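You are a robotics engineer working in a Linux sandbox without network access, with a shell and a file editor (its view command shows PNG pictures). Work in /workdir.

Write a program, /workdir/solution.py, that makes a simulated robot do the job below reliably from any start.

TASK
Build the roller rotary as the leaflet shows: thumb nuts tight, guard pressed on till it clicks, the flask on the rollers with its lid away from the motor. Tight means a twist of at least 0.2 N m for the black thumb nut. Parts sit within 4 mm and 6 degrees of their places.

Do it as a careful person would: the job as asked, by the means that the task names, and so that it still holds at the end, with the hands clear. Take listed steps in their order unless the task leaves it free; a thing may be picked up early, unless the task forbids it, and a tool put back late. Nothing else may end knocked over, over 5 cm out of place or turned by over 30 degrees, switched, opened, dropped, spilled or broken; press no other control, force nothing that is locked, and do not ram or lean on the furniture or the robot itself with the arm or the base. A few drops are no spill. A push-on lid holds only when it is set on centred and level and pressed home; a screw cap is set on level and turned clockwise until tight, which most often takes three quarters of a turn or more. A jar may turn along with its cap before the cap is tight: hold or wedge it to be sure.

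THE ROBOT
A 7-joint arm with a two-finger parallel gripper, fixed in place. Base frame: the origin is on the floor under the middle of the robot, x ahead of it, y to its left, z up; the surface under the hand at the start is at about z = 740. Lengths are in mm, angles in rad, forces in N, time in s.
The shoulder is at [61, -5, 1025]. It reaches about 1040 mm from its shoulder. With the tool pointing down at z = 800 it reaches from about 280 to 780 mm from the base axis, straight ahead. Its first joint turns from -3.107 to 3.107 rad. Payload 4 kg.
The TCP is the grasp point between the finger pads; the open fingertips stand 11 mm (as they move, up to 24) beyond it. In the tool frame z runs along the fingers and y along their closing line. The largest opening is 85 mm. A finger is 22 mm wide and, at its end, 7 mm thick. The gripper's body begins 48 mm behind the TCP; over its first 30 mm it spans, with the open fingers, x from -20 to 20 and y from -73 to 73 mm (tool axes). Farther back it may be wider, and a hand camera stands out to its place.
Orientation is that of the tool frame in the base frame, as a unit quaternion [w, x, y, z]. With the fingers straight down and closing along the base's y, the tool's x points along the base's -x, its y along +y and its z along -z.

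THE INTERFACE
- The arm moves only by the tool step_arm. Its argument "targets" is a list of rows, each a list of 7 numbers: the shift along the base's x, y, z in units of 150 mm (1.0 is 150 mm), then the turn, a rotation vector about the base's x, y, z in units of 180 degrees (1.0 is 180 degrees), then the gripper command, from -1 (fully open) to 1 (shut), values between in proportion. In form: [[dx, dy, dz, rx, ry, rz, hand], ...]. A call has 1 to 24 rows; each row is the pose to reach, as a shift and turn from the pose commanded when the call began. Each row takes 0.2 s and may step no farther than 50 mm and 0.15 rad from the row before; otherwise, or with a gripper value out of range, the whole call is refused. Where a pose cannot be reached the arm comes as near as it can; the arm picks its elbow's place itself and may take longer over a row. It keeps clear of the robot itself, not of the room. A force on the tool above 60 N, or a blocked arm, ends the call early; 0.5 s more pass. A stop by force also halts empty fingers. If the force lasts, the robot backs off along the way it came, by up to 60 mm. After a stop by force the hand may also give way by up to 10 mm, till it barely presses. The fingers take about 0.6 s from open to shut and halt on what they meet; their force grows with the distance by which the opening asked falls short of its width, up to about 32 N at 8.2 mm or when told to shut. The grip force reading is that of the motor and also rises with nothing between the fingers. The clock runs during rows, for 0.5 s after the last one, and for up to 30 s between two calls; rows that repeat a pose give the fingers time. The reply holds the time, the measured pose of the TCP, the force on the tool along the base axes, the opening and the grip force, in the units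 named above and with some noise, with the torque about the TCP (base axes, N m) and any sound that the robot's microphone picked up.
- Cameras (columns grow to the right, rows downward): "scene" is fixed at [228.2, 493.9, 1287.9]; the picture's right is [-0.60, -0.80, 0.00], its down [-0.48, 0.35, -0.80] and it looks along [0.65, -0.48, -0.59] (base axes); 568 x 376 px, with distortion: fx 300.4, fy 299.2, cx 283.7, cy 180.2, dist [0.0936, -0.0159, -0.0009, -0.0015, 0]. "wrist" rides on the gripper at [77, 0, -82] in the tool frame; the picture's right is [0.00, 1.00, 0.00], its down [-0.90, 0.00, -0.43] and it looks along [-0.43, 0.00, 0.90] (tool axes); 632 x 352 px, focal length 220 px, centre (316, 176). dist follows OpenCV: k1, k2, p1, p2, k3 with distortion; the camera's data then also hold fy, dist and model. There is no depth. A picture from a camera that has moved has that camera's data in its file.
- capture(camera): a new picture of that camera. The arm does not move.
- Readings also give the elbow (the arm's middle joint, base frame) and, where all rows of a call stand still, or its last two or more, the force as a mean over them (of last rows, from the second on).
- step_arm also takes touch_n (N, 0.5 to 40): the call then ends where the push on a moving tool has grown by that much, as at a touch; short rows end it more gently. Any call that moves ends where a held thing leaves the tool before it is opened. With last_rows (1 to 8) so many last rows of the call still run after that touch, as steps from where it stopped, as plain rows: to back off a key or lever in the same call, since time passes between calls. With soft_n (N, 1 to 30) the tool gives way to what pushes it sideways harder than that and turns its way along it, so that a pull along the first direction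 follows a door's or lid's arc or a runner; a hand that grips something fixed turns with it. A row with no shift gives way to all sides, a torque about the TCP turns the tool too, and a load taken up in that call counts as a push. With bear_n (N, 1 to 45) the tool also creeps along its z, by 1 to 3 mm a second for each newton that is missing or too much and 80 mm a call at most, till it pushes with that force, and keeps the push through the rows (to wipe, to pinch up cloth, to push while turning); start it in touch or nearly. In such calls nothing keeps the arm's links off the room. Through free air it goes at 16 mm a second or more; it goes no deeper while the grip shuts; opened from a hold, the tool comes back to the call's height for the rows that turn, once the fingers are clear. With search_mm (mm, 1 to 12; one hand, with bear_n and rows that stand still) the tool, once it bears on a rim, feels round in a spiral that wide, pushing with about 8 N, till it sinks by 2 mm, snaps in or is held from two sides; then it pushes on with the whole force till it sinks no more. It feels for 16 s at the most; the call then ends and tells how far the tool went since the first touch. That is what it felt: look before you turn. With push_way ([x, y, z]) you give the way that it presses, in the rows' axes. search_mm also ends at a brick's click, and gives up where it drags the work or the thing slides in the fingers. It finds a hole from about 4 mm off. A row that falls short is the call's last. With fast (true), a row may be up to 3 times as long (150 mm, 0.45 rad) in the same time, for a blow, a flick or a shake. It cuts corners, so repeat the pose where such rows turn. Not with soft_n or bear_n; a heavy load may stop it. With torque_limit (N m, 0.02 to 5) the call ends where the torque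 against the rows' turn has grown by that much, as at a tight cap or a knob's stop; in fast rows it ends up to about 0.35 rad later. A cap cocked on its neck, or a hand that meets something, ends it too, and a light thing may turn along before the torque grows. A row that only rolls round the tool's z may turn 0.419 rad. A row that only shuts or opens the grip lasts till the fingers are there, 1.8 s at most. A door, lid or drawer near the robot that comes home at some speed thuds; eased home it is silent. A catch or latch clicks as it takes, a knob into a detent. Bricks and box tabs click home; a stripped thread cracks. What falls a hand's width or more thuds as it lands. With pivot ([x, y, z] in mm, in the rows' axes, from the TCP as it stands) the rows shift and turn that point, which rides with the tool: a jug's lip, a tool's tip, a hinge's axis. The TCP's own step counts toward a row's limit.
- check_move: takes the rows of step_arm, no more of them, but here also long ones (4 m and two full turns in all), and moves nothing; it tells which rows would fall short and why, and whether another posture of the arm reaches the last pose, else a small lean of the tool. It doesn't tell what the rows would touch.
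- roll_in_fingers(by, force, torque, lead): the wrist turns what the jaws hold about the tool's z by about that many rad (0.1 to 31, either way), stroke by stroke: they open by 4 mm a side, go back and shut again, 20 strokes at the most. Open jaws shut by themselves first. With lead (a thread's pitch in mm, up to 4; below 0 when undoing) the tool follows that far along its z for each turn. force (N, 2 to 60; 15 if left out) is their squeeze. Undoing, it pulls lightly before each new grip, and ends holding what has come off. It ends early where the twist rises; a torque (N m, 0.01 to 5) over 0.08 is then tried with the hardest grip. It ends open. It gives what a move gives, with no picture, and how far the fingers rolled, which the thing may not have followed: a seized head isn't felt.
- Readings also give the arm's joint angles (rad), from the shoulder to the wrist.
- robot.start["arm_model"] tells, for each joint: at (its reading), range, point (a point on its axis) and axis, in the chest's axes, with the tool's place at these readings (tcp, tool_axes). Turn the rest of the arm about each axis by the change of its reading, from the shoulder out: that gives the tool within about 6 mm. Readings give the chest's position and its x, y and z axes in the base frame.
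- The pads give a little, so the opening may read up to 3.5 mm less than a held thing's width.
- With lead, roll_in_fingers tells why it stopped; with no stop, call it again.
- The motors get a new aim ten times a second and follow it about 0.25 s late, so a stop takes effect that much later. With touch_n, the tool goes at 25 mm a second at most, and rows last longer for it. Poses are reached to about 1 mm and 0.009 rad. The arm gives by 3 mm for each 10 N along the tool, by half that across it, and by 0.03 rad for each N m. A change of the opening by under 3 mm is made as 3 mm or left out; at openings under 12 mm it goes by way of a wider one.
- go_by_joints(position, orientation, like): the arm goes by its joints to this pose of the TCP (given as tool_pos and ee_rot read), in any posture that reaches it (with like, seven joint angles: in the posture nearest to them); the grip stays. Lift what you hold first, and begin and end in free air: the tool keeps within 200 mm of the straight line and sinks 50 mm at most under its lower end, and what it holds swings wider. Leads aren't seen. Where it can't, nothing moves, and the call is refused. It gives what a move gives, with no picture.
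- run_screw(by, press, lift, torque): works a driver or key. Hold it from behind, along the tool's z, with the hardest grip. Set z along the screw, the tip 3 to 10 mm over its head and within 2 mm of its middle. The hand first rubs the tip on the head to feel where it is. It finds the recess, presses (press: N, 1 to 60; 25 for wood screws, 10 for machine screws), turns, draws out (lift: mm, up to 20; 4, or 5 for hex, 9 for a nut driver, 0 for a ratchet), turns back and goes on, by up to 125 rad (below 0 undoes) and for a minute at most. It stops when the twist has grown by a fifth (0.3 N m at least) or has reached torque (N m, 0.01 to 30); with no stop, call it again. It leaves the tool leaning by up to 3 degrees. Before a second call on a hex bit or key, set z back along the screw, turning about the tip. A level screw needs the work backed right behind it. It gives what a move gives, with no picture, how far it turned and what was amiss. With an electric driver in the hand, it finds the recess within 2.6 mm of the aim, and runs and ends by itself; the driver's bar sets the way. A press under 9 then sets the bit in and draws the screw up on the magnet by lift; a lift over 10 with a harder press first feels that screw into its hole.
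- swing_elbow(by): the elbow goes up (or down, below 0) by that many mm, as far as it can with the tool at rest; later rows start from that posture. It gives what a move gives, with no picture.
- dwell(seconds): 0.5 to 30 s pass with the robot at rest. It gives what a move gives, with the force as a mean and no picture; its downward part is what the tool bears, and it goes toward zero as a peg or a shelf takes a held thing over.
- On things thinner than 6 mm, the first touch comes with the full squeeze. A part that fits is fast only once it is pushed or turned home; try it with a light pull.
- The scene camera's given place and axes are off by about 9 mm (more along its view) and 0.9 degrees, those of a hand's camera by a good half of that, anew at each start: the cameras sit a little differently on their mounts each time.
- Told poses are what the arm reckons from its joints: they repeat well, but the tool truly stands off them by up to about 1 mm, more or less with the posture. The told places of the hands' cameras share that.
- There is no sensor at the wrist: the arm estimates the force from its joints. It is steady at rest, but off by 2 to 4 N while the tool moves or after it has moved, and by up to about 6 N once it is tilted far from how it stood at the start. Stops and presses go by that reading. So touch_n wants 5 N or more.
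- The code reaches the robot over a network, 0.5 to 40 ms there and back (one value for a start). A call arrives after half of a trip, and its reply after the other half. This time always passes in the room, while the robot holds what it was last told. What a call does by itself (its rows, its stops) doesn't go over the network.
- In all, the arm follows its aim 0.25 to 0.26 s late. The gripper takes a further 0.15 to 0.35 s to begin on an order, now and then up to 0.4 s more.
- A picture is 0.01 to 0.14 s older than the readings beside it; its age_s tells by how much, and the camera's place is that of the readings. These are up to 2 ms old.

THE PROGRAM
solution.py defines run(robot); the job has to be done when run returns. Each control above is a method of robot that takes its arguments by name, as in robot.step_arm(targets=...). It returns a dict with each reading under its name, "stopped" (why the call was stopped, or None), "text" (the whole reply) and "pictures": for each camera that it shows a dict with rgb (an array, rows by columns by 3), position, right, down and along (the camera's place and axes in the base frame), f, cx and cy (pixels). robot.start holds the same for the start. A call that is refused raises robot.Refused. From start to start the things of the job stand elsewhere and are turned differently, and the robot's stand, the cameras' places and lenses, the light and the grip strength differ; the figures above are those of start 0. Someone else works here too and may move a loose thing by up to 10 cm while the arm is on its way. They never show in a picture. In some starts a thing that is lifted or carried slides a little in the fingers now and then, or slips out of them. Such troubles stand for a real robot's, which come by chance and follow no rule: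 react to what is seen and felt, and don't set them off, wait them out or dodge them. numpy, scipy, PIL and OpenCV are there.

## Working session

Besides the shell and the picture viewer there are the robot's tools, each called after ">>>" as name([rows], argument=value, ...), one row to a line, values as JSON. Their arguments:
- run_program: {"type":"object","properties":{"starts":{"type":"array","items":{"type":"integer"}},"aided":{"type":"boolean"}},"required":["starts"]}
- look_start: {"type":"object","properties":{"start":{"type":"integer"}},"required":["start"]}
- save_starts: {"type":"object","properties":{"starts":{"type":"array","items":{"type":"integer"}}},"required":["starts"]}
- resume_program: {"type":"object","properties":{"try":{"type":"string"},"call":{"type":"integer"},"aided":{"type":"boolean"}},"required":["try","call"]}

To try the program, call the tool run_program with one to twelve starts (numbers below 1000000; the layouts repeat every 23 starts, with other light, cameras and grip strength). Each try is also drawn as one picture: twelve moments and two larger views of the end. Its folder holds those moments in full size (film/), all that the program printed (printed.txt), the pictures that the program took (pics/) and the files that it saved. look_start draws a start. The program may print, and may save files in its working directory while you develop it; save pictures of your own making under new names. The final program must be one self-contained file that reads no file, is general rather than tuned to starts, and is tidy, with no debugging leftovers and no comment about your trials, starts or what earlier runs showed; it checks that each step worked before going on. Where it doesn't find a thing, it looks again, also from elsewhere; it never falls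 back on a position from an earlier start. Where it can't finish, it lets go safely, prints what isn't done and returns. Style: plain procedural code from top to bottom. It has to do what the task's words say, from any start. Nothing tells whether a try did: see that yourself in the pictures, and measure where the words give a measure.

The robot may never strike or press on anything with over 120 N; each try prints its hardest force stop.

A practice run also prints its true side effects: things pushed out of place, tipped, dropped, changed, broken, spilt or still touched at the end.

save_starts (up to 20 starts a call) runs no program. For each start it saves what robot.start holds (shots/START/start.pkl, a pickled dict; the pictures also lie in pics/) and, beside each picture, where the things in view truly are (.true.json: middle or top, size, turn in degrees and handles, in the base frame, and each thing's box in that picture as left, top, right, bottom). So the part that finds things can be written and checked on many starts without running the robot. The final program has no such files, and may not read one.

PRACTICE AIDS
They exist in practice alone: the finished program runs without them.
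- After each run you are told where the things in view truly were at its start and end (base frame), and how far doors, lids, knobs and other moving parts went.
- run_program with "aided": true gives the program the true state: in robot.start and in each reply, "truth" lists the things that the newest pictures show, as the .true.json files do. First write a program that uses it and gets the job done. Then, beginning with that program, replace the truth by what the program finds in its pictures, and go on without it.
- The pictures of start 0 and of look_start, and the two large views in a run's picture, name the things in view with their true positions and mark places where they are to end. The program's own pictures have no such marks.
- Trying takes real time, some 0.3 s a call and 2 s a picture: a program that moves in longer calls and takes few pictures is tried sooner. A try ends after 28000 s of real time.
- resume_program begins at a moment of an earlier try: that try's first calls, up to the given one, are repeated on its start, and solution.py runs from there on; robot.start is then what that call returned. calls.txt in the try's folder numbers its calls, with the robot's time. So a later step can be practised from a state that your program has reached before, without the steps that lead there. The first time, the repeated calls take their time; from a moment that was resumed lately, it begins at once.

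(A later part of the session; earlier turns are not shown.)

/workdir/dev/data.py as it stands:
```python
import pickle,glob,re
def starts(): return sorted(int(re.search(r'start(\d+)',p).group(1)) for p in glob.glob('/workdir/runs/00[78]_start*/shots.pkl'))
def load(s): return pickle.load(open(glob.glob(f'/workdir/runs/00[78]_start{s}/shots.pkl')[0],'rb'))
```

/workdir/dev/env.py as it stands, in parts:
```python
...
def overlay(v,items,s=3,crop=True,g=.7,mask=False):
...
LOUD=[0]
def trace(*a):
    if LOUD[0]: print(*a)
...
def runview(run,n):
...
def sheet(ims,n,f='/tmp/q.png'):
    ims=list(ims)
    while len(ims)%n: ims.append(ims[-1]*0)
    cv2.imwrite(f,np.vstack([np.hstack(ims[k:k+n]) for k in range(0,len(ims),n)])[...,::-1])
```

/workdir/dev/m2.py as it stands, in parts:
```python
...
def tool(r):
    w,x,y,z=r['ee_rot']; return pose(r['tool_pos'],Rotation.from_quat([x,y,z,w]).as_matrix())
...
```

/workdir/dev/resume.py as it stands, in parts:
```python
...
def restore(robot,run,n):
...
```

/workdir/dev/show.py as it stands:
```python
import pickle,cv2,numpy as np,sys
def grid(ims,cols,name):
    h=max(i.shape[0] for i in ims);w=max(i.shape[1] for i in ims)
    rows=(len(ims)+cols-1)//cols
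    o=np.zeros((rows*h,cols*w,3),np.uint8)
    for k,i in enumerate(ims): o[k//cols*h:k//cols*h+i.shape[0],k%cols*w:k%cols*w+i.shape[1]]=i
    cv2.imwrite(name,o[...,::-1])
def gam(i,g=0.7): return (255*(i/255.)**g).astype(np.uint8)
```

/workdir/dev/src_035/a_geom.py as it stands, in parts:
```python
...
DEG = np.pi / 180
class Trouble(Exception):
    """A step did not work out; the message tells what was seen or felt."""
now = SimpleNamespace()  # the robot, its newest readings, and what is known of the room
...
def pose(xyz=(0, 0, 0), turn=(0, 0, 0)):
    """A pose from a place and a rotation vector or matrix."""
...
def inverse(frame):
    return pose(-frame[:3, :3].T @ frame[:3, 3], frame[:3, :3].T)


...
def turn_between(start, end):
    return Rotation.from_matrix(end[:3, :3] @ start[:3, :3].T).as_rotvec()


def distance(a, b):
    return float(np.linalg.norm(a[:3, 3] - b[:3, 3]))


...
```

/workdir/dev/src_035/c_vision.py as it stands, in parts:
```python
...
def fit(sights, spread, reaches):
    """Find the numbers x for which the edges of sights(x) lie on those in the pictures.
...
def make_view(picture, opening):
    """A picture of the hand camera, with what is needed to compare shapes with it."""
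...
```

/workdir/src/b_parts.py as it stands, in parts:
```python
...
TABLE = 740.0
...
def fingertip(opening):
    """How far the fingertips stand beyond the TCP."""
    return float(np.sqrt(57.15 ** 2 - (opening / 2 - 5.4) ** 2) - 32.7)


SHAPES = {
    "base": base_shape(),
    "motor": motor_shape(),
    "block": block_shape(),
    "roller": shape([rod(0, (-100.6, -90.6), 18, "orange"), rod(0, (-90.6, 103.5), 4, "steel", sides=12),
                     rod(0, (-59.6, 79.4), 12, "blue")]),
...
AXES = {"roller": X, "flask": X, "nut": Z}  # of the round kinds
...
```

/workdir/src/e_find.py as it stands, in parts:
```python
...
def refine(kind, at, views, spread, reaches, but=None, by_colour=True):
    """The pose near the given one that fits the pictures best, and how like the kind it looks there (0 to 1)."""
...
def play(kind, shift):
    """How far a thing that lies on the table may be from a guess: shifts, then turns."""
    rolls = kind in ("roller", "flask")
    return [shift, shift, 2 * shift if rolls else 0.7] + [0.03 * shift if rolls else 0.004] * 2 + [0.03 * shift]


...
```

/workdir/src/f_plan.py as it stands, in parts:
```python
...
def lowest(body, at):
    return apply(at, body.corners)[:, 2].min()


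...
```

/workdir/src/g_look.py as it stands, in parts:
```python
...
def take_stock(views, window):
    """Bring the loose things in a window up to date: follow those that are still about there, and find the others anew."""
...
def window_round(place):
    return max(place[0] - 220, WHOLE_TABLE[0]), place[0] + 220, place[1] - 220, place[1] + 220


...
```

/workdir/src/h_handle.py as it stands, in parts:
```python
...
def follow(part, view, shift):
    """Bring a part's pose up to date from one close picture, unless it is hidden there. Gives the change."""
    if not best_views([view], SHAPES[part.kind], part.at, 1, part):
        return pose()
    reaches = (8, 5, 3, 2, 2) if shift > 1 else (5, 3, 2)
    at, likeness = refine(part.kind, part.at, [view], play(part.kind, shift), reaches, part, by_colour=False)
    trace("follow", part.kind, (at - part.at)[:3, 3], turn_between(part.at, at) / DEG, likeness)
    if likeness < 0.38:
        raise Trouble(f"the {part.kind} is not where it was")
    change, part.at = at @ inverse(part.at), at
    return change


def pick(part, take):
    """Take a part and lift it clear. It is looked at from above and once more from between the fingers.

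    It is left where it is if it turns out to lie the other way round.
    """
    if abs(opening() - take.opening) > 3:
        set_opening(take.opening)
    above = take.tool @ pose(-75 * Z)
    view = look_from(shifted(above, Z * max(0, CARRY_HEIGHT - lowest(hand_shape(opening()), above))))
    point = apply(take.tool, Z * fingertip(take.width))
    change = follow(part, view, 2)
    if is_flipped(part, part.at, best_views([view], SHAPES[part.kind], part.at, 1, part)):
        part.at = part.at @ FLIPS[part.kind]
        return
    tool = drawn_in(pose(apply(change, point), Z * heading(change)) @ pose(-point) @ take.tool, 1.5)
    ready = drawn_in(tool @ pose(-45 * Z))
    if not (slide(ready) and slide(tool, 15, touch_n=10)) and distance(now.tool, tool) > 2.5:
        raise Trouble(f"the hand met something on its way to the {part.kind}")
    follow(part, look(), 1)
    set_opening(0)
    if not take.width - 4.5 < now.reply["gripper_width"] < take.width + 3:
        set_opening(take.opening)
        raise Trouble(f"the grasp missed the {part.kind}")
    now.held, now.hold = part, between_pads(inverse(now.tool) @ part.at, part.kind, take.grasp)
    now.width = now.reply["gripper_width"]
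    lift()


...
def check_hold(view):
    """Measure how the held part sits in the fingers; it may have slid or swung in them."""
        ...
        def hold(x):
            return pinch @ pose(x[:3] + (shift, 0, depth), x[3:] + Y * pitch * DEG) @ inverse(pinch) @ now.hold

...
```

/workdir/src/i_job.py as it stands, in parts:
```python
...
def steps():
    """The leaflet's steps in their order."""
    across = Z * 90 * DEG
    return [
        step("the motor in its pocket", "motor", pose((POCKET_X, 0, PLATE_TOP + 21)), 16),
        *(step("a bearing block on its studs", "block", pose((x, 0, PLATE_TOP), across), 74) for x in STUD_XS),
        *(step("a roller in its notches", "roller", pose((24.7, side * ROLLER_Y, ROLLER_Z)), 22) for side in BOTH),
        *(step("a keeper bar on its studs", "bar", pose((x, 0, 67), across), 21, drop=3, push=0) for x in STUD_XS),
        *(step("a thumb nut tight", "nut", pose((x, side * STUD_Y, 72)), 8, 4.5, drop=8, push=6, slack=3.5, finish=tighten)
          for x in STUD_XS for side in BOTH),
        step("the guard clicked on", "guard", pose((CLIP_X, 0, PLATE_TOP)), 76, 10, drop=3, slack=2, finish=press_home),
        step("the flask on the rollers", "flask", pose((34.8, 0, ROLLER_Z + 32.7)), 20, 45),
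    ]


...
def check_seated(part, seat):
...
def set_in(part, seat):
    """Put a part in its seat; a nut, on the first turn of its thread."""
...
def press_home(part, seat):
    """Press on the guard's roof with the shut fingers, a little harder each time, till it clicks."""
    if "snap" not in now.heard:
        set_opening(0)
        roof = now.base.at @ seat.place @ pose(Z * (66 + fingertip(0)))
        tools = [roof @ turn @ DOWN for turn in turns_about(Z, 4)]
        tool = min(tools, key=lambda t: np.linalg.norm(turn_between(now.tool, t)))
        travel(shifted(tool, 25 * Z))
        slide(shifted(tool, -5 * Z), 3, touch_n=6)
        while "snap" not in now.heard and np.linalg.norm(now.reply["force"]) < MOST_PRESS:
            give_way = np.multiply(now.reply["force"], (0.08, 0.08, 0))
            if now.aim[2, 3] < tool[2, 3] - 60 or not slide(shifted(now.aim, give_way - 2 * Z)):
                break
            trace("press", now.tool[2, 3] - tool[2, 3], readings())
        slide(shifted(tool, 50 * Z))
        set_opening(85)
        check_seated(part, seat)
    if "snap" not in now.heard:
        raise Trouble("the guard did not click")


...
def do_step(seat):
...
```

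```bash
cd /workdir/dev && cat > g246.py <<'E'
from env import *
import json
for k in range(1,15): v=runview('040_start246',k)
n=len(glob.glob('/workdir/runs/040_start246/v*.pkl')); runview('040_start246',n)
mount=now.mount.copy()
now.things=[t for t in now.things if t.kind not in('guard','flask')]
def pic(n,op):
    d=json.load(open(f'/workdir/runs/039_start246/pics/{n}_wrist.json')); d['rgb']=cv2.imread(f'/workdir/runs/039_start246/pics/{n}_wrist.png')[...,::-1]
    told=pose(d['position'],Rotation.from_matrix(np.array([d['right'],d['down'],d['along']]).T).as_matrix()); now.tool=told@inverse(mount)
    return make_view(d,op)
N=[394,397,401,404,409,413,417,420,424,427,431,434,438,441,446,449,454,457,461,464,468,471,476,479,484,487,491,494,499,502,506,509,514,517,521,524]
if __name__=='__main__':
  ims=[]
  for k in range(0,len(N),4):
    V=[pic(N[k],85),pic(N[k+1],85)]
    take_stock(V,window_round((500,130)))
    g=[t for t in now.things if t.kind=='guard'][0]
    a,b=pic(N[k+2],20),pic(N[k+3],20)
    at,l1=refine('guard',g.at,[a],play('guard',2),(8,5,3,2,2),g,by_colour=False); d1=(at-g.at)[:3,3]; g.at=at
    out=[]
    for R in((5,3,2),(8,5,3,2,2),(14,10,7,5,3,2)):
        at,l=refine('guard',g.at,[b],play('guard',1),R,g,by_colour=False); out+=[round(l,2),(at-g.at)[:3,3]]
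        if k==0 and len(R)!=5: ims.append(overlay(b,[(SHAPES['guard'],at)],2,crop=False)[300:560,500:1200])
    print(N[k],round(l1,2),d1,*out)
  sheet(ims,2)
E
python g246.py
```

```text
394 0.43 [-1.07 -1.16  0.66] 0.25 [ 1.27 -0.34  0.4 ] 0.23 [ 1.3  -0.39  0.47] 0.29 [ 1.23 -0.23  0.57]
409 0.41 [-1.5   1.18  0.5 ] 0.37 [ 0.22  0.09 -0.59] 0.36 [ 0.23  0.07 -0.61] 0.29 [ 0.84 -0.81  0.79]
424 0.42 [-1.68  1.5  -0.03] 0.25 [ 0.11 -0.47 -0.45] 0.34 [ 1.53 -0.83  0.67] 0.33 [ 0.46 -1.12  0.93]
438 0.43 [-1.34  2.74 -0.04] 0.28 [-0.88  0.18 -0.24] 0.38 [ 1.19 -0.67  0.62] 0.4 [ 0.22 -1.6   0.83]
454 0.42 [-1.59  2.2  -0.06] 0.33 [-0.12  0.11  0.01] 0.27 [-0.33  0.63 -0.37] 0.24 [-0.2  -0.1   0.58]
468 0.39 [-1.47  2.42  0.06] 0.23 [-0.16 -0.18 -0.35] 0.24 [-0.39  0.25 -0.31] 0.35 [ 0.78 -1.76  0.7 ]
484 0.44 [-1.76  2.92 -0.07] 0.25 [-0.29 -0.24 -0.07] 0.25 [-0.23 -0.36 -0.08] 0.23 [ 0.51 -1.29  0.29]
499 0.44 [-1.85  2.69 -0.35] 0.33 [-0.29  0.1  -0.02] 0.34 [ 0.63 -1.    0.25] 0.43 [ 1.41 -0.99  0.48]
514 0.42 [-1.96  2.65 -0.21] 0.39 [ 0.75 -1.7   0.11] 0.4 [ 0.57 -1.46  0.51] 0.37 [ 0.36 -1.03  0.74]
```

View /tmp/q.png

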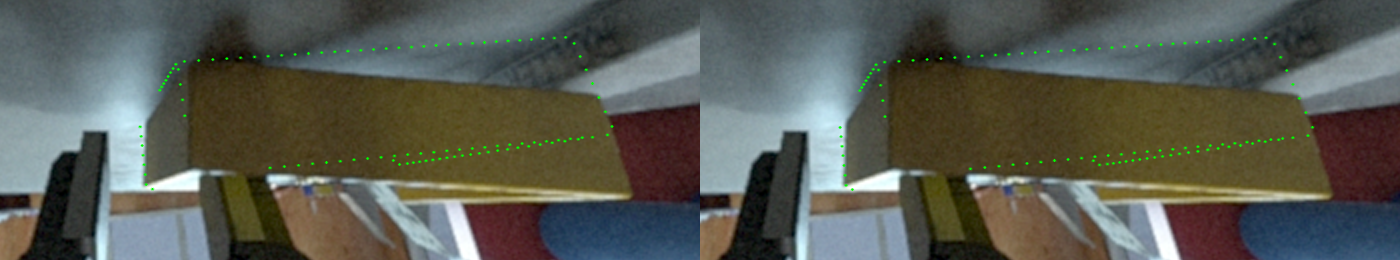

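```bash
cd /workdir/dev && cat > g246b.py <<'E'
from g246 import *
ims=[]
for k in range(0,len(N),4):
    V=[pic(N[k],85),pic(N[k+1],85)]
    now.things=[t for t in now.things if t.kind!='guard']
    take_stock(V,window_round((500,130)))
    g=[t for t in now.things if t.kind=='guard'][0]
    a,b=pic(N[k+2],20),pic(N[k+3],20)
    at0,l0=refine('guard',g.at,[a],play('guard',2),(8,5,3,2,2),g,by_colour=False)
    at,l1=refine('guard',g.at,[a],[4,4,8,.15,.15,.06],(16,12,8,5,3,2),g,by_colour=False); d1=(at-g.at)[:3,3]; t=turn_between(g.at,at)/DEG; g.at=at
    at,l=refine('guard',g.at,[b],play('guard',1),(5,3,2),g,by_colour=False)
    at2,l2=refine('guard',g.at,[b],[4,4,8,.15,.15,.06],(16,12,8,5,3,2),g,by_colour=False)
    print(N[k],round(l0,2),round(l1,2),d1,t,round(lowest(SHAPES['guard'],g.at),1),round(l,2),round(l2,2),round(lowest(SHAPES['guard'],at2),1))
E
python g246b.py
cat > folw.py <<'E'
from env import *
import re
from multiprocessing import Pool
def job(f):
    run=f.split('/')[3]; out=[]; n=0; tot=0
    for l in open(f):
        m=re.search(r'\] view (\d+)',l)
        if m: n=int(m[1])
        m=re.search(r'\] follow (\w+) .* ([\d.]+)$',l)
        if m and m[1] in('motor','block','bar','guard'):
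            tot+=1
            if float(m[2])<0.6:
                for k in range(1,8): runview(run,k)
                v=runview(run,n)
                p=min((t for t in now.things if t.kind==m[1] and not t.done),key=lambda t:distance(t.at,now.tool@pose(Z*60)))
                at,l1=refine(p.kind,p.at,[v],[4,4,8,.15,.15,.06],(16,12,8,5,3,2),p,by_colour=False)
                out.append((run,n,p.kind,float(m[2]),round(l1,2),(at-p.at)[:3,3].round(),(turn_between(p.at,at)/DEG).round(),round(lowest(SHAPES[p.kind],at),1)))
    return tot,out
R=Pool(8).map(job,sorted(glob.glob('/workdir/runs/0[2-4]*/log.txt')))
print(sum(r[0] for r in R),sum(len(r[1]) for r in R))
for r in R:
    for o in r[1]:
        if o[4]>o[3]+.12: print(*o)
E
OMP_NUM_THREADS=1 python folw.py
```

```text
394 0.43 0.52 [ 0.86 -3.04  3.3 ] [ -2.78 -11.38  -1.14] 734.8 0.5 0.79 740.2
409 0.39 0.55 [ 0.02 -2.19  5.17] [-4.14 -9.73 -1.92] 737.6 0.54 0.86 740.1
424 0.43 0.44 [ 1.41 -2.96  0.67] [ -0.97 -12.91  -0.58] 731.6 0.4 0.88 739.9
438 0.4 0.88 [ 0.16 -1.86  6.66] [-4.03 -7.71 -1.74] 739.6 0.92 0.87 739.9
454 0.43 0.88 [-0.37 -1.85  6.59] [-4.08 -7.78 -2.01] 739.6 0.85 0.85 740.1
468 0.4 0.89 [-0.03 -2.21  6.85] [-4.07 -7.81 -2.06] 739.8 0.85 0.84 740.2
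484 0.42 0.55 [ 0.42 -1.54  1.99] [ -2.81 -13.38  -0.18] 732.6 0.4 0.81 739.6
499 0.38 0.57 [ 0.39 -2.55  2.07] [ -3.28 -13.57  -0.52] 732.3 0.41 0.83 739.6
514 0.4 0.55 [-0.45 -2.1   3.66] [ -3.96 -11.79  -1.17] 735.0 0.44 0.81 739.8
1386 50
020_start138 22 motor 0.52 0.81 [ 0.  0. -0.] [ 0.  0. -0.] 739.8
020_start154 15 motor 0.47 0.76 [-0.  0.  0.] [-1.  0.  0.] 740.5
020_start156 15 motor 0.55 0.83 [ 0.  0. -0.] [ 0.  1. -0.] 740.2
022_start161 39 block 0.33 0.82 [ 9. -2.  6.] [-1. -9.  1.] 738.9
022_start161 43 block 0.43 0.77 [ 9. -1.  6.] [-1. -8.  1.] 738.9
022_start167 37 block 0.53 0.86 [ 0. -0.  2.] [-1.  0.  0.] 740.3
022_start167 41 block 0.47 0.9 [1. 1. 1.] [-0.  0.  1.] 740.2
022_start176 59 block 0.53 0.92 [-1.  1.  3.] [-3. -4.  1.] 740.1
022_start176 60 block 0.52 0.9 [ 1. -0.  1.] [-4. -4.  0.] 739.4
022_start176 228 guard 0.34 1.0 [ 2.  1. 16.] [-12.  -5.   1.] 741.0
022_start176 232 guard 0.53 0.97 [-1.  4. 13.] [-12.  -6.   0.] 739.1
026_start162 26 block 0.58 0.95 [1. 2. 6.] [ 8.  2. -0.] 739.1
026_start162 27 block 0.28 0.99 [3. 2. 6.] [ 8.  2. -0.] 739.7
026_start165 27 block 0.28 0.89 [ 9. -3.  6.] [-2. -8.  0.] 738.8
026_start165 31 block 0.38 0.86 [ 8. -3.  5.] [-2. -8.  0.] 738.7
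026_start165 35 block 0.42 0.88 [ 8. -3.  5.] [-2. -8.  0.] 738.7
026_start165 47 block 0.55 0.94 [-0.  0. -2.] [-12.   1.  -1.] 739.1
026_start165 48 block 0.49 0.99 [ 0. -2. -3.] [-12.   2.   0.] 739.0
026_start174 159 guard 0.48 0.86 [0. 0. 5.] [ 6. -7.  0.] 739.8
026_start177 48 block 0.56 0.85 [ 0. -1.  6.] [ 0. -7. -0.] 739.7
026_start177 49 block 0.45 0.91 [2. 1. 6.] [-0. -6.  0.] 739.5
029_start204 63 guard 0.55 0.74 [ 0.  0. -1.] [-1.  1. -0.] 739.6
036_start183 29 block 0.55 0.86 [-1.  1.  7.] [8. 0. 0.] 739.6
036_start183 30 block 0.42 0.87 [ 2. -0.  6.] [ 8.  0. -1.] 739.5
036_start183 43 block 0.56 0.84 [ 2.  2. -3.] [ 2. -4. -0.] 738.7
036_start183 44 block 0.49 0.76 [ 3.  2. -1.] [ 2. -4.  0.] 739.2
037_start171 111 bar 0.48 0.71 [-3. -1.  7.] [-4.  6.  1.] 753.3
037_start171 112 bar 0.42 0.55 [-1. -2.  3.] [-5.  3. -0.] 748.1
037_start183 14 motor 0.09 0.24 [-0. -1. -2.] [ 9. 12. -1.] 732.5
037_start195 54 block 0.16 0.32 [-7.  1.  4.] [-5. -1. 11.] 744.0
```

```bash
cd /workdir && cp -r src dev/src_038 && python - <<'E'
import re
f='src/h_handle.py'; s=open(f).read()
s=s.replace('''    trace("follow", part.kind,''','''    if likeness < 0.6 and part.kind not in AXES:  # one end of it may rest on something
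        propped = refine(part.kind, part.at, [view], [4, 4, 8, 0.15, 0.15, 0.06], (16, 12, 8, 5, 3, 2), part, by_colour=False)
        if propped[1] > 0.7 and lowest(SHAPES[part.kind], propped[0]) > TABLE - 3:
            at, likeness = propped
    trace("follow", part.kind,''')
s=s.replace('''    It is left where it is if it turns out to lie the other way round.
''','''    It is left where it is if it turns out to lie tilted or the other way round, which calls for another grasp.
''')
s=s.replace('''    change = follow(part, view, 2)
''','''    change = follow(part, view, 2)
    if change[2, 2] < np.cos(5 * DEG) and part.kind not in AXES:
        return
''')
open(f,'w').write(s)
f='src/i_job.py'; s=open(f).read()
s=s.replace("drop=3, slack=2, finish=press_home","drop=3, slack=0, finish=press_home")
s=s.replace('''    if "snap" not in now.heard:
        raise Trouble("the guard did not click")''','''    if "snap" not in now.heard:  # a leg may stand on the rim of its clip
        part.done = False
        set_in(part, seat)
        raise Trouble("the guard did not click and was set on anew")''')
open(f,'w').write(s)
E
cat > dev/exp_g2.py <<'E'
def run(robot):
    restore(robot,'040_start243',len(glob.glob('/workdir/runs/040_start243/v*.pkl')))
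    now.things=[t for t in now.things if t.kind!='flask']
    seat=steps()[-2]; seat.part=[t for t in now.things if t.kind=='guard'][0]
    check_seated(seat.part,seat)
    do_step(seat)
    print('heard',now.heard)
E
python build.py dev dev/resume.py dev/exp_g2.py; cat src/f_plan.py | sed -n 60,235p
```

```text
1809 lines
    cost, good = np.full(lean.shape, np.inf), lean < most_lean * DEG
    tools, lean = tools[good], lean[good]
    angles, bend = np.abs(posture(tools)), posture(pose(100 * Z) @ tools)[:, 5]
    stretch = np.maximum(0, np.linalg.norm(wrist_of(tools), axis=1) - 712)
    joints = 0.01 * angles[:, 6] + 0.05 * angles[:, 4] + 0.3 * np.maximum(0, bend - 1.5)
    awkward = lean + lean ** 2 + joints + 0.004 * stretch
    cost[good] = np.where(in_reach(tools) & (bend < MOST_BEND), awkward, np.inf)
    return cost


def stand(kind, at, most_lean=56, rolls=(0,), rise=0):
    """A place of a part, with the tool's pose and its cost for each turn that leaves the part alike and each grasp.

    Rolls tilt the jaws against the part's faces, to reach farther; rise is the way straight up that must be in reach too.
    """
    grips, tools, extra = grasps(kind), [], []
    for roll in rolls:
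        pinched = np.array([pose((0, 0, (p - g[:3, 3]) @ g[:3, 2])) for g, p in zip(grips.tools, grips.points)])
        rolled = grips.tools @ pinched @ pose(turn=X * roll * DEG) @ np.linalg.inv(pinched)
        tools += [levelled(kind, at) @ turn @ rolled for turn in ALIKE[kind]]
        extra += [0.015 * abs(roll)] * len(ALIKE[kind])
    tools = np.array(tools)
    costs = np.maximum(strain(tools, most_lean), strain(pose(Z * rise) @ tools, most_lean)) + np.array(extra)[:, None]
    return SimpleNamespace(kind=kind, at=at, tools=tools, costs=costs, least=costs.min(0), tried={})


def approach(place, grasp, cloud):
    """The best pose of the tool for a grasp at a place with the hand clear of all else, and the opening it needs.

    A grasp that has no such pose is struck from the place's list.
    """
    if grasp in place.tried:
        return place.tried[grasp]
    width, own = grasps(place.kind).widths[grasp], apply(place.at, SHAPES[place.kind].cloud)
    order = [k for k in np.argsort(place.costs[:, grasp])[:20] if np.isfinite(place.costs[k, grasp])]
    costs = {k: place.costs[k, grasp] + 0.15 * touches(LINE_OF_SIGHT, place.tools[k, grasp], cloud, 0) for k in order}
    choices = itertools.product(order, ((20, 4, 0), (12, 2.5, 0.03), (7, 1, 0.1)))
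    for k, (spare, margin, _) in sorted(choices, key=lambda c: costs[c[0]] + c[1][2]):
        tool = place.tools[k, grasp]
        if (hand_clear(tool, width + spare, own, 0.5) and hand_clear(tool, width, cloud, margin) and
                all(hand_clear(tool @ pose(-Z * back), width + spare, cloud, margin) for back in (0, 20, 45))):
            place.tried[grasp] = SimpleNamespace(tool=tool, opening=width + spare, width=width, grasp=grasp)
            return place.tried[grasp]
    place.least[grasp] = np.inf


def move_cost(start, end):
    return start.least + end.least + grasps(start.kind).costs


def link(start, end, cloud):
    """How to take a part at one place so that it can be put down at another; None where no grasp serves both."""
    costs = move_cost(start, end)
    for grasp in np.argsort(costs)[:np.isfinite(costs).sum()]:
        if approach(start, grasp, cloud) and approach(end, grasp, cloud):
            return approach(start, grasp, cloud), approach(end, grasp, cloud)


def free_spots(cloud, radius):
    """Two free patches of the table for a thing of this radius, one near the robot and one far, the better first."""
    spots = np.array([(x, y) for x in range(370, 671, 30) for y in range(-390, 481, 30) if 430 < np.hypot(x, y) < 680])
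    room = np.array([np.linalg.norm(cloud[:, :2] - spot, axis=1).min() for spot in spots]) - radius
    detour = np.linalg.norm(spots - (540, now.base.at[1, 3]), axis=1)
    worth = np.minimum(room, 70) + 5 * np.minimum(room - 10, 0) - 0.1 * detour
    best = [np.where((np.hypot(*spots.T) > 560) == far, worth, -np.inf).argmax() for far in (False, True)]
    return spots[sorted(best, key=lambda k: -worth[k])]


def stages(kind, cloud):
    """Places on free patches of the table to lay a part down on, in each way that it can lie."""
    body, places = SHAPES[kind], []
    for spot, (up, height), turn in itertools.product(free_spots(cloud, body.radius), LYING[kind], turns_about(Z, 12)):
        at = turn @ lying_pose(up, height)
        at = shifted(at, (*(spot - apply(at, body.corners.mean(0))[:2]), TABLE))
        if not touches(body, at, cloud, 8):
            places.append(stand(kind, at))
    return places


def seat_pose(seat, height):
    """The pose of a part at a height over its seat. A nut at the edge of the arm's reach leans as little as it must."""
    at = now.base.at @ seat.place @ pose(Z * height)
    if seat.kind != "nut":
        return at
    tip = apply(now.base.at, (*seat.place[:2, 3], STUD_TOP))
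    axis = np.cross(unit((tip - SHOULDER) * (1, 1, 0)), Z)
    leans = [pose(tip, axis * lean) @ pose(-tip) for lean in np.arange(0, 4, 0.25) * DEG]
    spans = np.linalg.norm(wrist_of(np.array(leans) @ pose(tip + 40 * Z) @ DOWN), axis=1)
    return leans[np.maximum(spans, UPPER_ARM + FOREARM - 5).argmin()] @ at


def route(part, seat):
    """How to take a part next, how to put it, and where on the table it goes first if no one grasp gets it to its seat.

    Where no chain of grasps gets it there, a part that lies on top of something at least goes onto the table; else None.
    """
    cloud = obstacles(part)
    start = stand(part.kind, part.at, rolls=(0,) if part.kind in AXES else (0, -3, 3, -6, 6, -9, 9, -12, 12))
    end = stand(part.kind, seat_pose(seat, seat.drop), seat.most_lean, rise=seat.rise)
    if link(start, end, cloud):
        return *link(start, end, cloud), None
    places = [start, end, *stages(part.kind, cloud)]
    costs = np.array([[1 + move_cost(a, b).min() for b in places] for a in places])
    while True:
        following = dijkstra(costs.T, indices=1, return_predecessors=True)[1]
        if following[0] < 0:
            break
        here = 0
        while here != 1 and link(places[here], places[following[here]], cloud):
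            here = following[here]
        if here == 1:
            return *link(start, places[following[0]], cloud), places[following[0]]
        for k in (here, following[here]):
            costs[k] = costs[:, k] = [1 + move_cost(places[k], other).min() for other in places]
    if lowest(SHAPES[part.kind], part.at) > TABLE + 8:
        for stage in sorted(places[2:], key=lambda place: move_cost(start, place).min()):
            if link(start, stage, cloud):
                return *link(start, stage, cloud), stage


def drag_way(part):
    """The pose for the edge of the shut fingertips on top of a part, and the shift that drags it toward free room.

    A bar is dragged crosswise, which also tips it over where it stands on its edge.
    """
    body, cloud, hand = SHAPES[part.kind], obstacles(part), hand_shape(0)
    own, middle, others = apply(part.at, body.cloud), apply(part.at, body.corners.mean(0)), cKDTree(cloud)

    def worth(way):
        lengthwise = abs(unit(way) @ part.at[:3, 0]) * (part.kind == "bar")
        return min(others.query(own + way)[0].min(), 45) - 0.15 * abs(np.hypot(*(middle + way)[:2]) - 550) - 100 * lengthwise

    ways = sorted((length * turn[:3, 0] for turn in turns_about(Z, 24) for length in (50, 25)), key=worth, reverse=True)
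    ways = [way for way in ways if not any(touches(body, shifted(part.at, way * k), cloud, -3) for k in (0.3, 0.6, 1))]
    tops = apply(part.at, body.skin[body.skin_normals @ part.at[2, :3] > 0.8])
    tops = sorted(tops, key=lambda top: np.hypot(*(top - middle)[:2]) - 3 * top[2])[:40:5]
    for top, way in itertools.product(tops, ways[:12]):
        tools = np.array([upright(top, np.arctan2(way[1], way[0]) + spin * DEG, unit(np.cross(Z, way)) * lean * DEG)
                          for spin in range(0, 360, 90) for lean in (18, -18, 36, -36)])
        costs = np.maximum(strain(tools, 40), strain(pose(way) @ tools, 40))
        for tool in tools[np.argsort(costs)[:np.isfinite(costs).sum()]]:
            corners = apply(tool, hand.corners)
            tool = shifted(tool, top - corners[corners[:, 2] < corners[:, 2].min() + 0.1].mean(0))
            if all(hand_clear(shifted(tool, by), 0, cloud, 2) for by in (30 * Z, 0 * Z, way / 2, way)):
                return tool, way
    raise Trouble(f"the fingers can't get at the {part.kind}")


def travel(goal):
    """Go to a pose through free air, over everything and round the leaflets."""
    unwind()
    cloud, start = obstacles(now.held), now.aim
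    bodies = [(hand_shape(opening()), pose())] + ([(SHAPES[now.held.kind], now.hold)] if now.held else [])

    def crowded(tool, margin, floor):
        return any(lowest(body, tool @ at) < floor or touches(body, tool @ at, cloud, margin) for body, at in bodies)

    def aloft(tool, height, pull):
        return drawn_in(shifted(tool, Z * (height - tool[2, 3]) - pull * unit(wrist_of(tool) * (1, 1, 0))))

    for rise, pull, straighten in sorted(itertools.product((0, 25, 50, 90, 140, 200), (0, 50, 120, 200), (0, 1)), key=sum):
        top = max(start[2, 3], goal[2, 3]) + rise
        first, last = aloft(start, top, pull), aloft(goal, top, pull)
        up, across, down = line(start, first, 30), swing(first, last, straighten), line(last, goal, 30)
        bend = max(MOST_BEND, posture(start)[5] + 0.01, posture(goal)[5] + 0.01)
        if (posture(np.array(up + across + down))[:, 5].max() < bend and
                not any(crowded(p, 10, CARRY_HEIGHT - 8) for p in across) and
                not any(crowded(p, 0, TABLE) for p in up + down)):
            break
    else:
        raise Trouble("no free way was found for the hand")
    trace("travel", rise, pull, straighten)
    if not send(up * (distance(start, first) > 1) + across + down):
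        raise Trouble(f"the arm was stopped on its way ({now.reply['stopped']})")
    if abs(now.reply["joint angles"][2]) > 0.5:
        note(now.robot.swing_elbow(by=200), now.aim)
```

>>> resume_program(try="039_start243", call=327)

```text
start 243: the program ran to its end; ended at 1574 s after 216 calls; force stops 0; side effects: none; picture: runs/042_start243/film.png
truly, at the start (base frame, mm): rotary base middle [606.0, 127.0, 780.0], turned -105.0 degrees; drive motor middle [721.0, -250.0, 761.0], turned 82.0 degrees; bearing block middle [538.0, -299.0, 765.0], turned 23.0 degrees; keeper bar middle [598.0, -227.0, 745.0], turned -1.0 degrees; bearing block middle [669.0, -113.0, 765.0], turned -47.0 degrees; keeper bar middle [355.0, -188.0, 745.0], turned 157.0 degrees; blue roller middle [559.0, 420.0, 765.0], turned -90.0 degrees; blue roller middle [348.0, 199.0, 755.0], turned 90.0 degrees; steel flask middle [821.0, 449.0, 767.0], turned -102.0 degrees; black thumb nut middle [627.0, 526.0, 750.0], turned 134.0 degrees; black thumb nut middle [467.0, -180.0, 750.0], turned 104.0 degrees; black thumb nut middle [486.0, -107.0, 750.0], turned -78.0 degrees; black thumb nut middle [407.0, 159.0, 750.0], turned 87.0 degrees; wheel guard middle [367.0, -81.0, 751.0], turned 46.0 degrees
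truly, at the end (base frame, mm): rotary base middle [607.0, 127.0, 780.0], turned -105.0 degrees; drive motor middle [633.0, 221.0, 773.0], turned -105.0 degrees; bearing block middle [576.0, 14.0, 777.0], turned -15.0 degrees; keeper bar middle [620.0, 172.0, 807.0], turned 165.0 degrees; bearing block middle [619.0, 172.0, 777.0], turned -15.0 degrees; keeper bar middle [576.0, 14.0, 807.0], turned 165.0 degrees; blue roller middle [620.0, 97.0, 793.0], turned -105.0 degrees; blue roller middle [580.0, 108.0, 793.0], turned -106.0 degrees; steel flask middle [821.0, 449.0, 767.0], turned -102.0 degrees; black thumb nut middle [535.0, 25.0, 822.0], turned 62.0 degrees; black thumb nut middle [617.0, 3.0, 822.0], turned 105.0 degrees; black thumb nut middle [578.0, 183.0, 822.0], turned -78.0 degrees; black thumb nut middle [661.0, 161.0, 822.0], turned 45.0 degrees; wheel guard middle [626.0, 198.0, 785.0], turned -105.0 degrees; rotary leaflet middle [844.0, 139.0, 873.0], turned -88.0 degrees; roller rest middle [628.0, 418.0, 749.0], turned -90.0 degrees
Trouble with the guard clicked on: the guard did not click and was set on anew.
Trouble with the guard clicked on: the guard did not click and was set on anew.
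Trouble with the guard clicked on: the guard did not click and was set on anew.
Trouble with the guard clicked on: the guard did not click and was set on anew.
heard snap
```

```bash
cd /workdir && grep -v ' send \| view \| travel \| press ' runs/042_start243/log.txt | cut -c1-170 | head -60; grep ' press ' runs/042_start243/log.txt | awk 'NR<=24 && NR%3==1' | cut -c1-60
```

```text
[1304|1] base [ 0.35 -0.24  0.13] 0.18 0.56
[1304|1] seated guard [0.82 1.35 1.61] 0.54 0.91 
[1329|54] base [-0.51  0.18 -0.05] -0.11 0.55
[1329|54] seated guard [0.58 0.11 0.52] 2.46 0.89 
[1329|55] route guard [626.58 197.76 752.  ] direct [array([164.67,  -2.89,   0.79]), array([164.67,   0.  ,  -0.  ])] 29 34
[1332|57] follow guard [-1.51 -0.94  0.11] [ 0.13 -0.08  0.23] 0.84
[1336|59] follow guard [ 5.74 -1.28  2.85] [-1.51 -4.38  0.47] 0.87
[1341|67] held 0.75 [-5.55  0.52  3.48] [ 0.02 -2.94 -0.16]
[1341|67] base [-0.22 -0.2  -0.9 ] 0.16 0.78
[1346|77] insert guard (0, 0) short -1.55 [ 0.33 -0.68] 
[1349|80] base [-1.02  0.04 -0.37] -0.19 0.46
[1349|80] seated guard [-2.33  1.87  0.33] 1.95 0.88 
[1349|80] TROUBLE the guard did not click and was set on anew
[1363|89] stock [('rest', [629.0, 417.0, 739.0])] {'flask': 1}
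[1390|143] base [ 1.45 -0.18 -0.3 ] 0.12 0.64
[1390|143] seated guard [-0.79  1.25  2.17] 3.87 0.80 
[1390|143] route guard [626.69 197.45 752.  ] direct [array([164.75,  -2.89,   0.79]), array([164.75,   0.  ,  -0.  ])] 29 34
[1396|146] follow guard [0.18 0.28 0.25] [ 0.09 -0.03 -0.92] 0.87
[1400|148] follow guard [ 4.82 -0.69  3.02] [-1.54 -4.67  0.24] 0.89
[1405|156] held 0.77 [-6.03  0.44  4.09] [ 0.04 -3.03 -0.15]
[1405|156] base [-0.54  0.04 -1.08] 0.09 0.76
[1410|165] insert guard (0, 0) short -1.62 [0.09 0.11] 
[1413|169] base [-0.4   0.61 -0.3 ] -0.19 0.45
[1413|169] seated guard [-2.49  0.81  0.4 ] 2.95 0.95 
[1413|169] TROUBLE the guard did not click and was set on anew
[1426|176] stock [('rest', [628.0, 416.0, 739.0])] {'flask': 1}
[1452|225] base [ 1.09 -0.6  -0.28] 0.11 0.64
[1452|225] seated guard [-1.46  1.23  2.1 ] 4.17 0.85 
[1452|226] route guard [626.83 197.51 752.  ] direct [array([164.75,  -2.89,   0.79]), array([164.75,   0.  ,  -0.  ])] 29 34
[1458|229] follow guard [0.32 1.65 0.15] [ 0.11 -0.05 -1.69] 0.87
[1462|230] follow guard [ 4.52 -0.78  3.08] [-1.49 -4.64  0.18] 0.90
[1467|240] held 0.71 [ 0.37 -0.67 -0.39] [ 0.19  0.21 -0.11]
[1467|240] base [-0.54 -0.12 -0.17] 0.02 0.80
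[1472|246] insert guard (0, 0) short 0.74 [ 0.02 -1.39] 
[1473|250] held 0.74 [-4.79  0.43  3.96] [ 0.09 -2.78  0.17]
[1473|250] base [ 0.14  0.5  -0.55] -0.19 0.75
[1478|258] insert guard (0.8, 0) short -1.27 [-0.35  0.02] 
[1481|262] base [-0.26  0.26 -0.5 ] 0.05 0.44
[1481|262] seated guard [-0.46  1.26  0.23] 2.85 0.94 
[1481|262] TROUBLE the guard did not click and was set on anew
[1494|270] stock [('rest', [628.0, 417.0, 739.0])] {'flask': 1}
[1521|326] base [ 0.79 -0.06 -0.36] 0.11 0.65
[1521|326] seated guard [ 1.47 -0.51  2.14] 3.73 0.82 
[1521|327] route guard [626.96 198.08 752.  ] direct [array([164.75,  -2.89,   0.79]), array([164.75,   0.  ,  -0.  ])] 29 34
[1527|330] follow guard [-1.5  -1.59  0.28] [ 0.06 -0.02 -0.58] 0.84
[1531|332] follow guard [ 3.79 -0.52  2.75] [-1.5  -4.62  0.35] 0.92
[1535|340] held 0.75 [-0.08 -0.19 -0.84] [-0.18 -0.    0.01]
[1535|340] base [-0.7  -0.47 -0.46] 0.10 0.84
[1540|346] insert guard (0, 0) short -0.08 [0.59 0.12] 
[1543|357] base [ 0.16  0.22 -0.09] -0.26 0.51
[1543|357] seated guard [0.56 0.52 1.16] 0.35 0.95 
[1543|357] TROUBLE the guard did not click and was set on anew
[1556|365] stock [('rest', [628.0, 417.0, 739.0])] {'flask': 1}
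[1570|388] HEARD snap
[1574|391] base [ 0.31 -0.43 -0.26] 0.16 0.71
[1574|391] seated guard [ 0.03 -0.15 -0.69] 0.99 0.90 
[1311|7] press 4.11 F[0, 1, 1] w0.0 j[0.4, 0.9, 0.2, 1.2, -0
[1313|13] press 3.51 F[-4, 0, 10] w0.0 j[0.4, 0.9, 0.2, 1.2,
[1315|20] press 3.31 F[-6, -1, 19] w0.0 j[0.4, 0.9, 0.2, 1.2
[1317|26] press 3.11 F[-6, -1, 26] w0.0 j[0.4, 0.9, 0.2, 1.2
[1320|32] press 3.01 F[-8, -1, 35] w0.0 j[0.4, 0.8, 0.2, 1.2
[1322|39] press 2.81 F[-8, -2, 42] w0.0 j[0.4, 0.8, 0.2, 1.2
[1324|45] press 2.71 F[-8, -2, 50] w0.0 j[0.4, 0.8, 0.2, 1.3
[1373|97] press 3.11 F[-1, -2, 2] w0.0 j[0.2, 0.9, -0.2, 1.2
```

```bash
cd /workdir/dev && grep -B1 ' held ' ../runs/042_start243/log.txt | grep view | tr '\n' ' '; cat > g243.py <<'E'
from env import *
import re
run='042_start243'
ns=[int(re.search(r'view (\d+)',a)[1]) for a,b in zip(*(lambda L:(L,L[1:]))(open(f'/workdir/runs/{run}/log.txt').read().split('\n'))) if ' held ' in b]
for k in range(1,8): runview(run,k)
v=runview(run,ns[0]); h0=now.hold.copy(); now.width=20; now.reply={'gripper_width':v.opening}
a=overlay(v,[(SHAPES['guard'],v.told@inverse(now.mount)@h0)],4,crop=False)
LOUD[0]=1; check_hold(v)
b=overlay(v,[(SHAPES['guard'],v.told@inverse(now.mount)@now.hold)],4,crop=False)
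c=overlay(v,[],4,crop=False)
sheet([x[380:1200,1080:1480] for x in(c,a,b)],3)
E
python g243.py
```

```text
[1341|67] view 5 call 38 [1405|156] view 12 call 88 [1467|240] view 19 call 137 [1473|250] view 20 call 141 [1535|340] view 27 call 190 held 0.75 [-5.41  0.52  3.61] [ 0.02 -2.85 -0.16]
```

View /tmp/q.png

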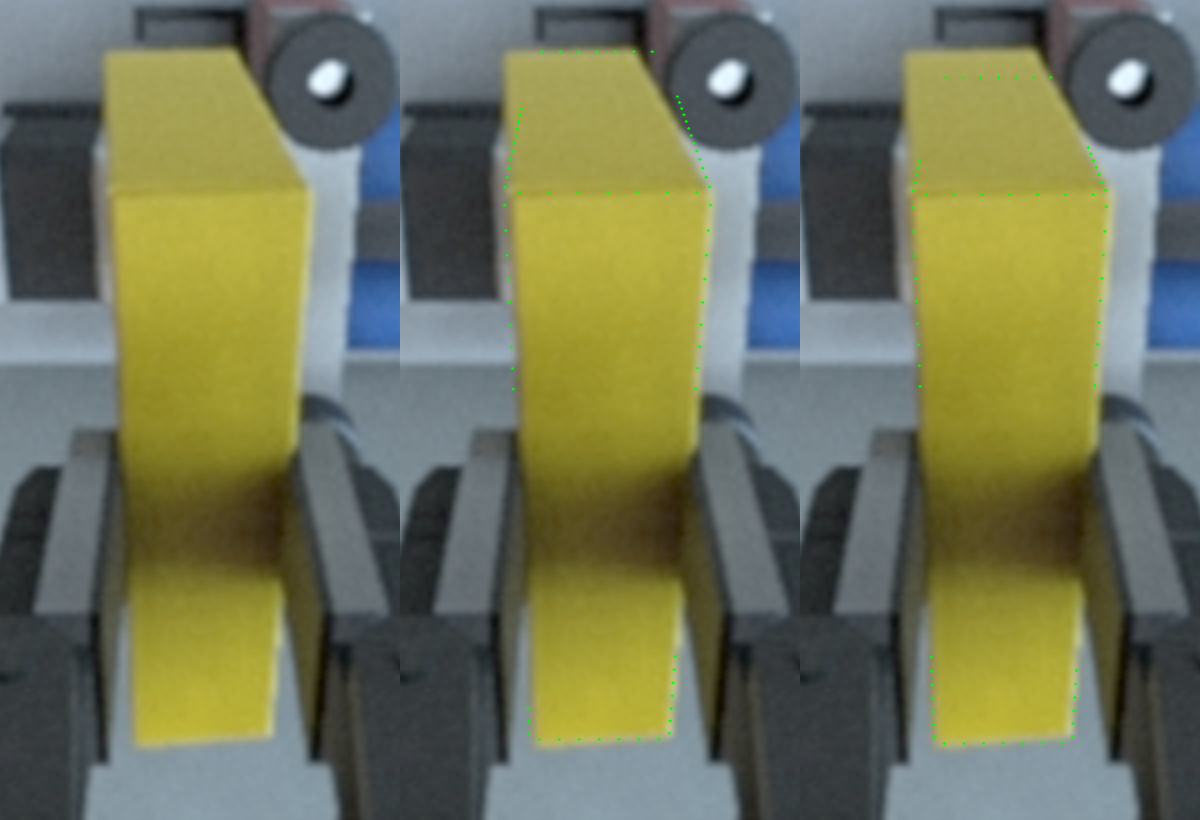

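```bash
cd /workdir/dev && cat > gheld.py <<'E'
from env import *
import re
from multiprocessing import Pool
def meas(view,roll,shift=0,depth=0,pitch=0,yaw=.006):
    body=SHAPES[now.held.kind]; to_camera,pinch=inverse(now.mount@now.lens),pose(Z*(fingertip(view.opening)-8))
    hold=lambda x: pinch@pose(x[:3]+(shift,0,depth),x[3:]+Y*pitch*DEG)@inverse(pinch)@now.hold
    x,met=fit(lambda x:[(view,body,to_camera@hold(x),())],[3,.7,3,roll,.06,yaw],(8,5,3,2,2))
    return met,x
def job(f):
    run=f.split('/')[3]; L=open(f).read().split('\n'); out=[]
    for i,l in enumerate(L):
        if 'insert guard (0, 0)' in l:
            j=max(k for k in range(i) if ' held ' in L[k]); n=int(re.search(r'view (\d+)',L[j-1])[1])
            for k in range(1,5): runview(run,k)
            v=runview(run,n)
            m0,x0=meas(v,.006); m1,x1=meas(v,.04)
            out.append(f"{run} {n} short {l.split('short')[1].split()[0]:>6} {m0:.2f} y{x0[1]:5.1f} | {m1:.2f} y{x1[1]:5.1f} roll{x1[3]/DEG:5.1f} foot{(x1[1]-x1[3]*63)-(x0[1]-x0[3]*63):5.1f}")
            if '165' in run: break
    return out
if __name__=='__main__':
  for r in Pool(8).map(job,sorted(glob.glob('/workdir/runs/0[2-4]*/log.txt'))):
    for o in r: print(o)
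E
OMP_NUM_THREADS=1 python gheld.py
```

```text
020_start138 74 short  -1.77 0.90 y  0.6 | 0.90 y  0.7 roll  0.2 foot -0.2
020_start146 67 short  -1.55 0.74 y -0.8 | 0.71 y -0.8 roll  0.3 foot -0.4
020_start149 67 short  -1.54 0.87 y  0.1 | 0.87 y  0.1 roll  0.3 foot -0.3
020_start150 67 short  -1.92 0.90 y  0.2 | 0.90 y  0.3 roll  0.6 foot -0.6
020_start151 69 short  -1.50 0.93 y  0.6 | 0.95 y  0.6 roll  0.3 foot -0.3
020_start152 69 short  -1.45 0.94 y  0.3 | 0.91 y  0.2 roll -0.2 foot  0.1
020_start154 63 short  -1.35 0.96 y  0.0 | 0.96 y  0.0 roll  0.2 foot -0.2
020_start156 63 short  -1.25 0.90 y  0.2 | 0.90 y  0.2 roll  0.4 foot -0.4
020_start157 68 short  -1.51 0.85 y  0.6 | 0.94 y  0.8 roll  1.4 foot -1.3
020_start160 78 short   3.11 0.92 y  0.3 | 0.94 y  0.3 roll  0.3 foot -0.3
022_start164 443 short  -1.46 0.89 y  0.4 | 0.89 y  0.4 roll  0.5 foot -0.5
022_start176 241 short  -1.51 0.88 y -0.5 | 0.88 y -0.5 roll  0.2 foot -0.2
026_start162 142 short  -1.50 0.88 y  0.2 | 0.88 y  0.3 roll  0.5 foot -0.5
026_start165 132 short  27.50 0.96 y  0.0 | 0.96 y  0.0 roll  0.2 foot -0.2
026_start168 163 short  -1.82 0.94 y  0.1 | 0.94 y  0.1 roll  0.2 foot -0.2
026_start171 148 short  -2.06 0.94 y  0.3 | 0.94 y  0.3 roll  0.5 foot -0.5
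026_start177 223 short  -1.39 0.85 y  0.4 | 0.87 y  0.5 roll  0.2 foot -0.2
027_start174 11 short  -1.80 0.95 y  0.2 | 0.97 y  0.2 roll  0.4 foot -0.4
028_start165 5 short  -2.00 0.86 y  0.1 | 0.86 y  0.2 roll  0.8 foot -0.8
029_start200 67 short  -1.45 0.98 y  0.7 | 0.98 y  0.7 roll -0.2 foot  0.2
029_start201 63 short  -1.87 0.88 y -0.7 | 0.89 y -0.7 roll -0.9 foot  0.9
029_start202 63 short  -1.50 0.88 y  0.4 | 0.90 y  0.4 roll  0.6 foot -0.6
029_start203 63 short  -1.52 0.81 y -0.2 | 0.81 y -0.2 roll -0.1 foot  0.1
029_start204 67 short  -1.42 0.96 y  0.4 | 0.96 y  0.5 roll  0.3 foot -0.3
029_start205 73 short  -1.27 0.81 y -0.2 | 0.81 y -0.2 roll -0.1 foot  0.1
029_start206 63 short  -1.18 0.94 y  0.2 | 0.94 y  0.2 roll  0.4 foot -0.4
029_start207 65 short  -1.38 0.97 y  0.5 | 0.98 y  0.5 roll -0.1 foot  0.1
029_start208 63 short  -1.45 0.81 y -0.0 | 0.83 y  0.0 roll  0.3 foot -0.3
029_start209 63 short  -2.06 0.94 y  0.4 | 0.94 y  0.3 roll -0.4 foot  0.4
029_start210 66 short  -1.59 1.00 y  0.0 | 1.00 y  0.1 roll  0.1 foot -0.1
029_start211 91 short  -2.08 0.78 y -0.1 | 0.81 y -0.2 roll -1.2 foot  1.0
031_start217 80 short  -1.22 0.87 y -0.1 | 0.89 y -0.1 roll  0.8 foot -0.8
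031_start221 279 short  -1.96 0.90 y  0.4 | 0.90 y  0.4 roll  0.4 foot -0.4
031_start222 71 short  -1.77 0.92 y  0.1 | 0.92 y  0.2 roll  0.2 foot -0.2
034_start217 70 short  -1.00 0.77 y -0.8 | 0.78 y -0.8 roll  0.3 foot -0.3
034_start221 71 short  -1.84 0.90 y  0.4 | 0.90 y  0.4 roll  0.1 foot -0.1
034_start222 67 short   3.24 0.90 y -0.4 | 0.94 y -0.4 roll -0.4 foot  0.4
034_start223 67 short  -1.81 0.78 y -0.3 | 0.83 y -0.2 roll  1.5 foot -1.5
036_start186 167 short  -1.44 0.85 y  0.5 | 0.85 y  0.5 roll  0.2 foot -0.2
036_start192 181 short   3.34 0.86 y -0.7 | 0.88 y -0.7 roll -1.6 foot  1.6
037_start171 205 short  -1.87 0.95 y -0.1 | 0.95 y -0.1 roll  0.5 foot -0.5
037_start177 179 short  -1.37 0.87 y  0.4 | 0.87 y  0.3 roll -0.1 foot  0.1
040_start243 92 short  -1.90 0.77 y -0.7 | 0.77 y -0.7 roll  0.6 foot -0.6
040_start246 63 short  -2.47 0.90 y -0.1 | 0.95 y -0.0 roll  1.4 foot -1.3
042_start243 5 short  -1.55 0.54 y -0.2 | 0.70 y -0.3 roll  3.2 foot -3.6
042_start243 12 short  -1.62 0.62 y -0.3 | 0.69 y -0.4 roll  2.7 foot -3.0
042_start243 19 short   0.74 0.73 y -0.4 | 0.79 y -0.4 roll  1.3 foot -1.1
042_start243 27 short  -0.08 0.75 y -0.4 | 0.75 y -0.4 roll -0.6 foot  0.4
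```

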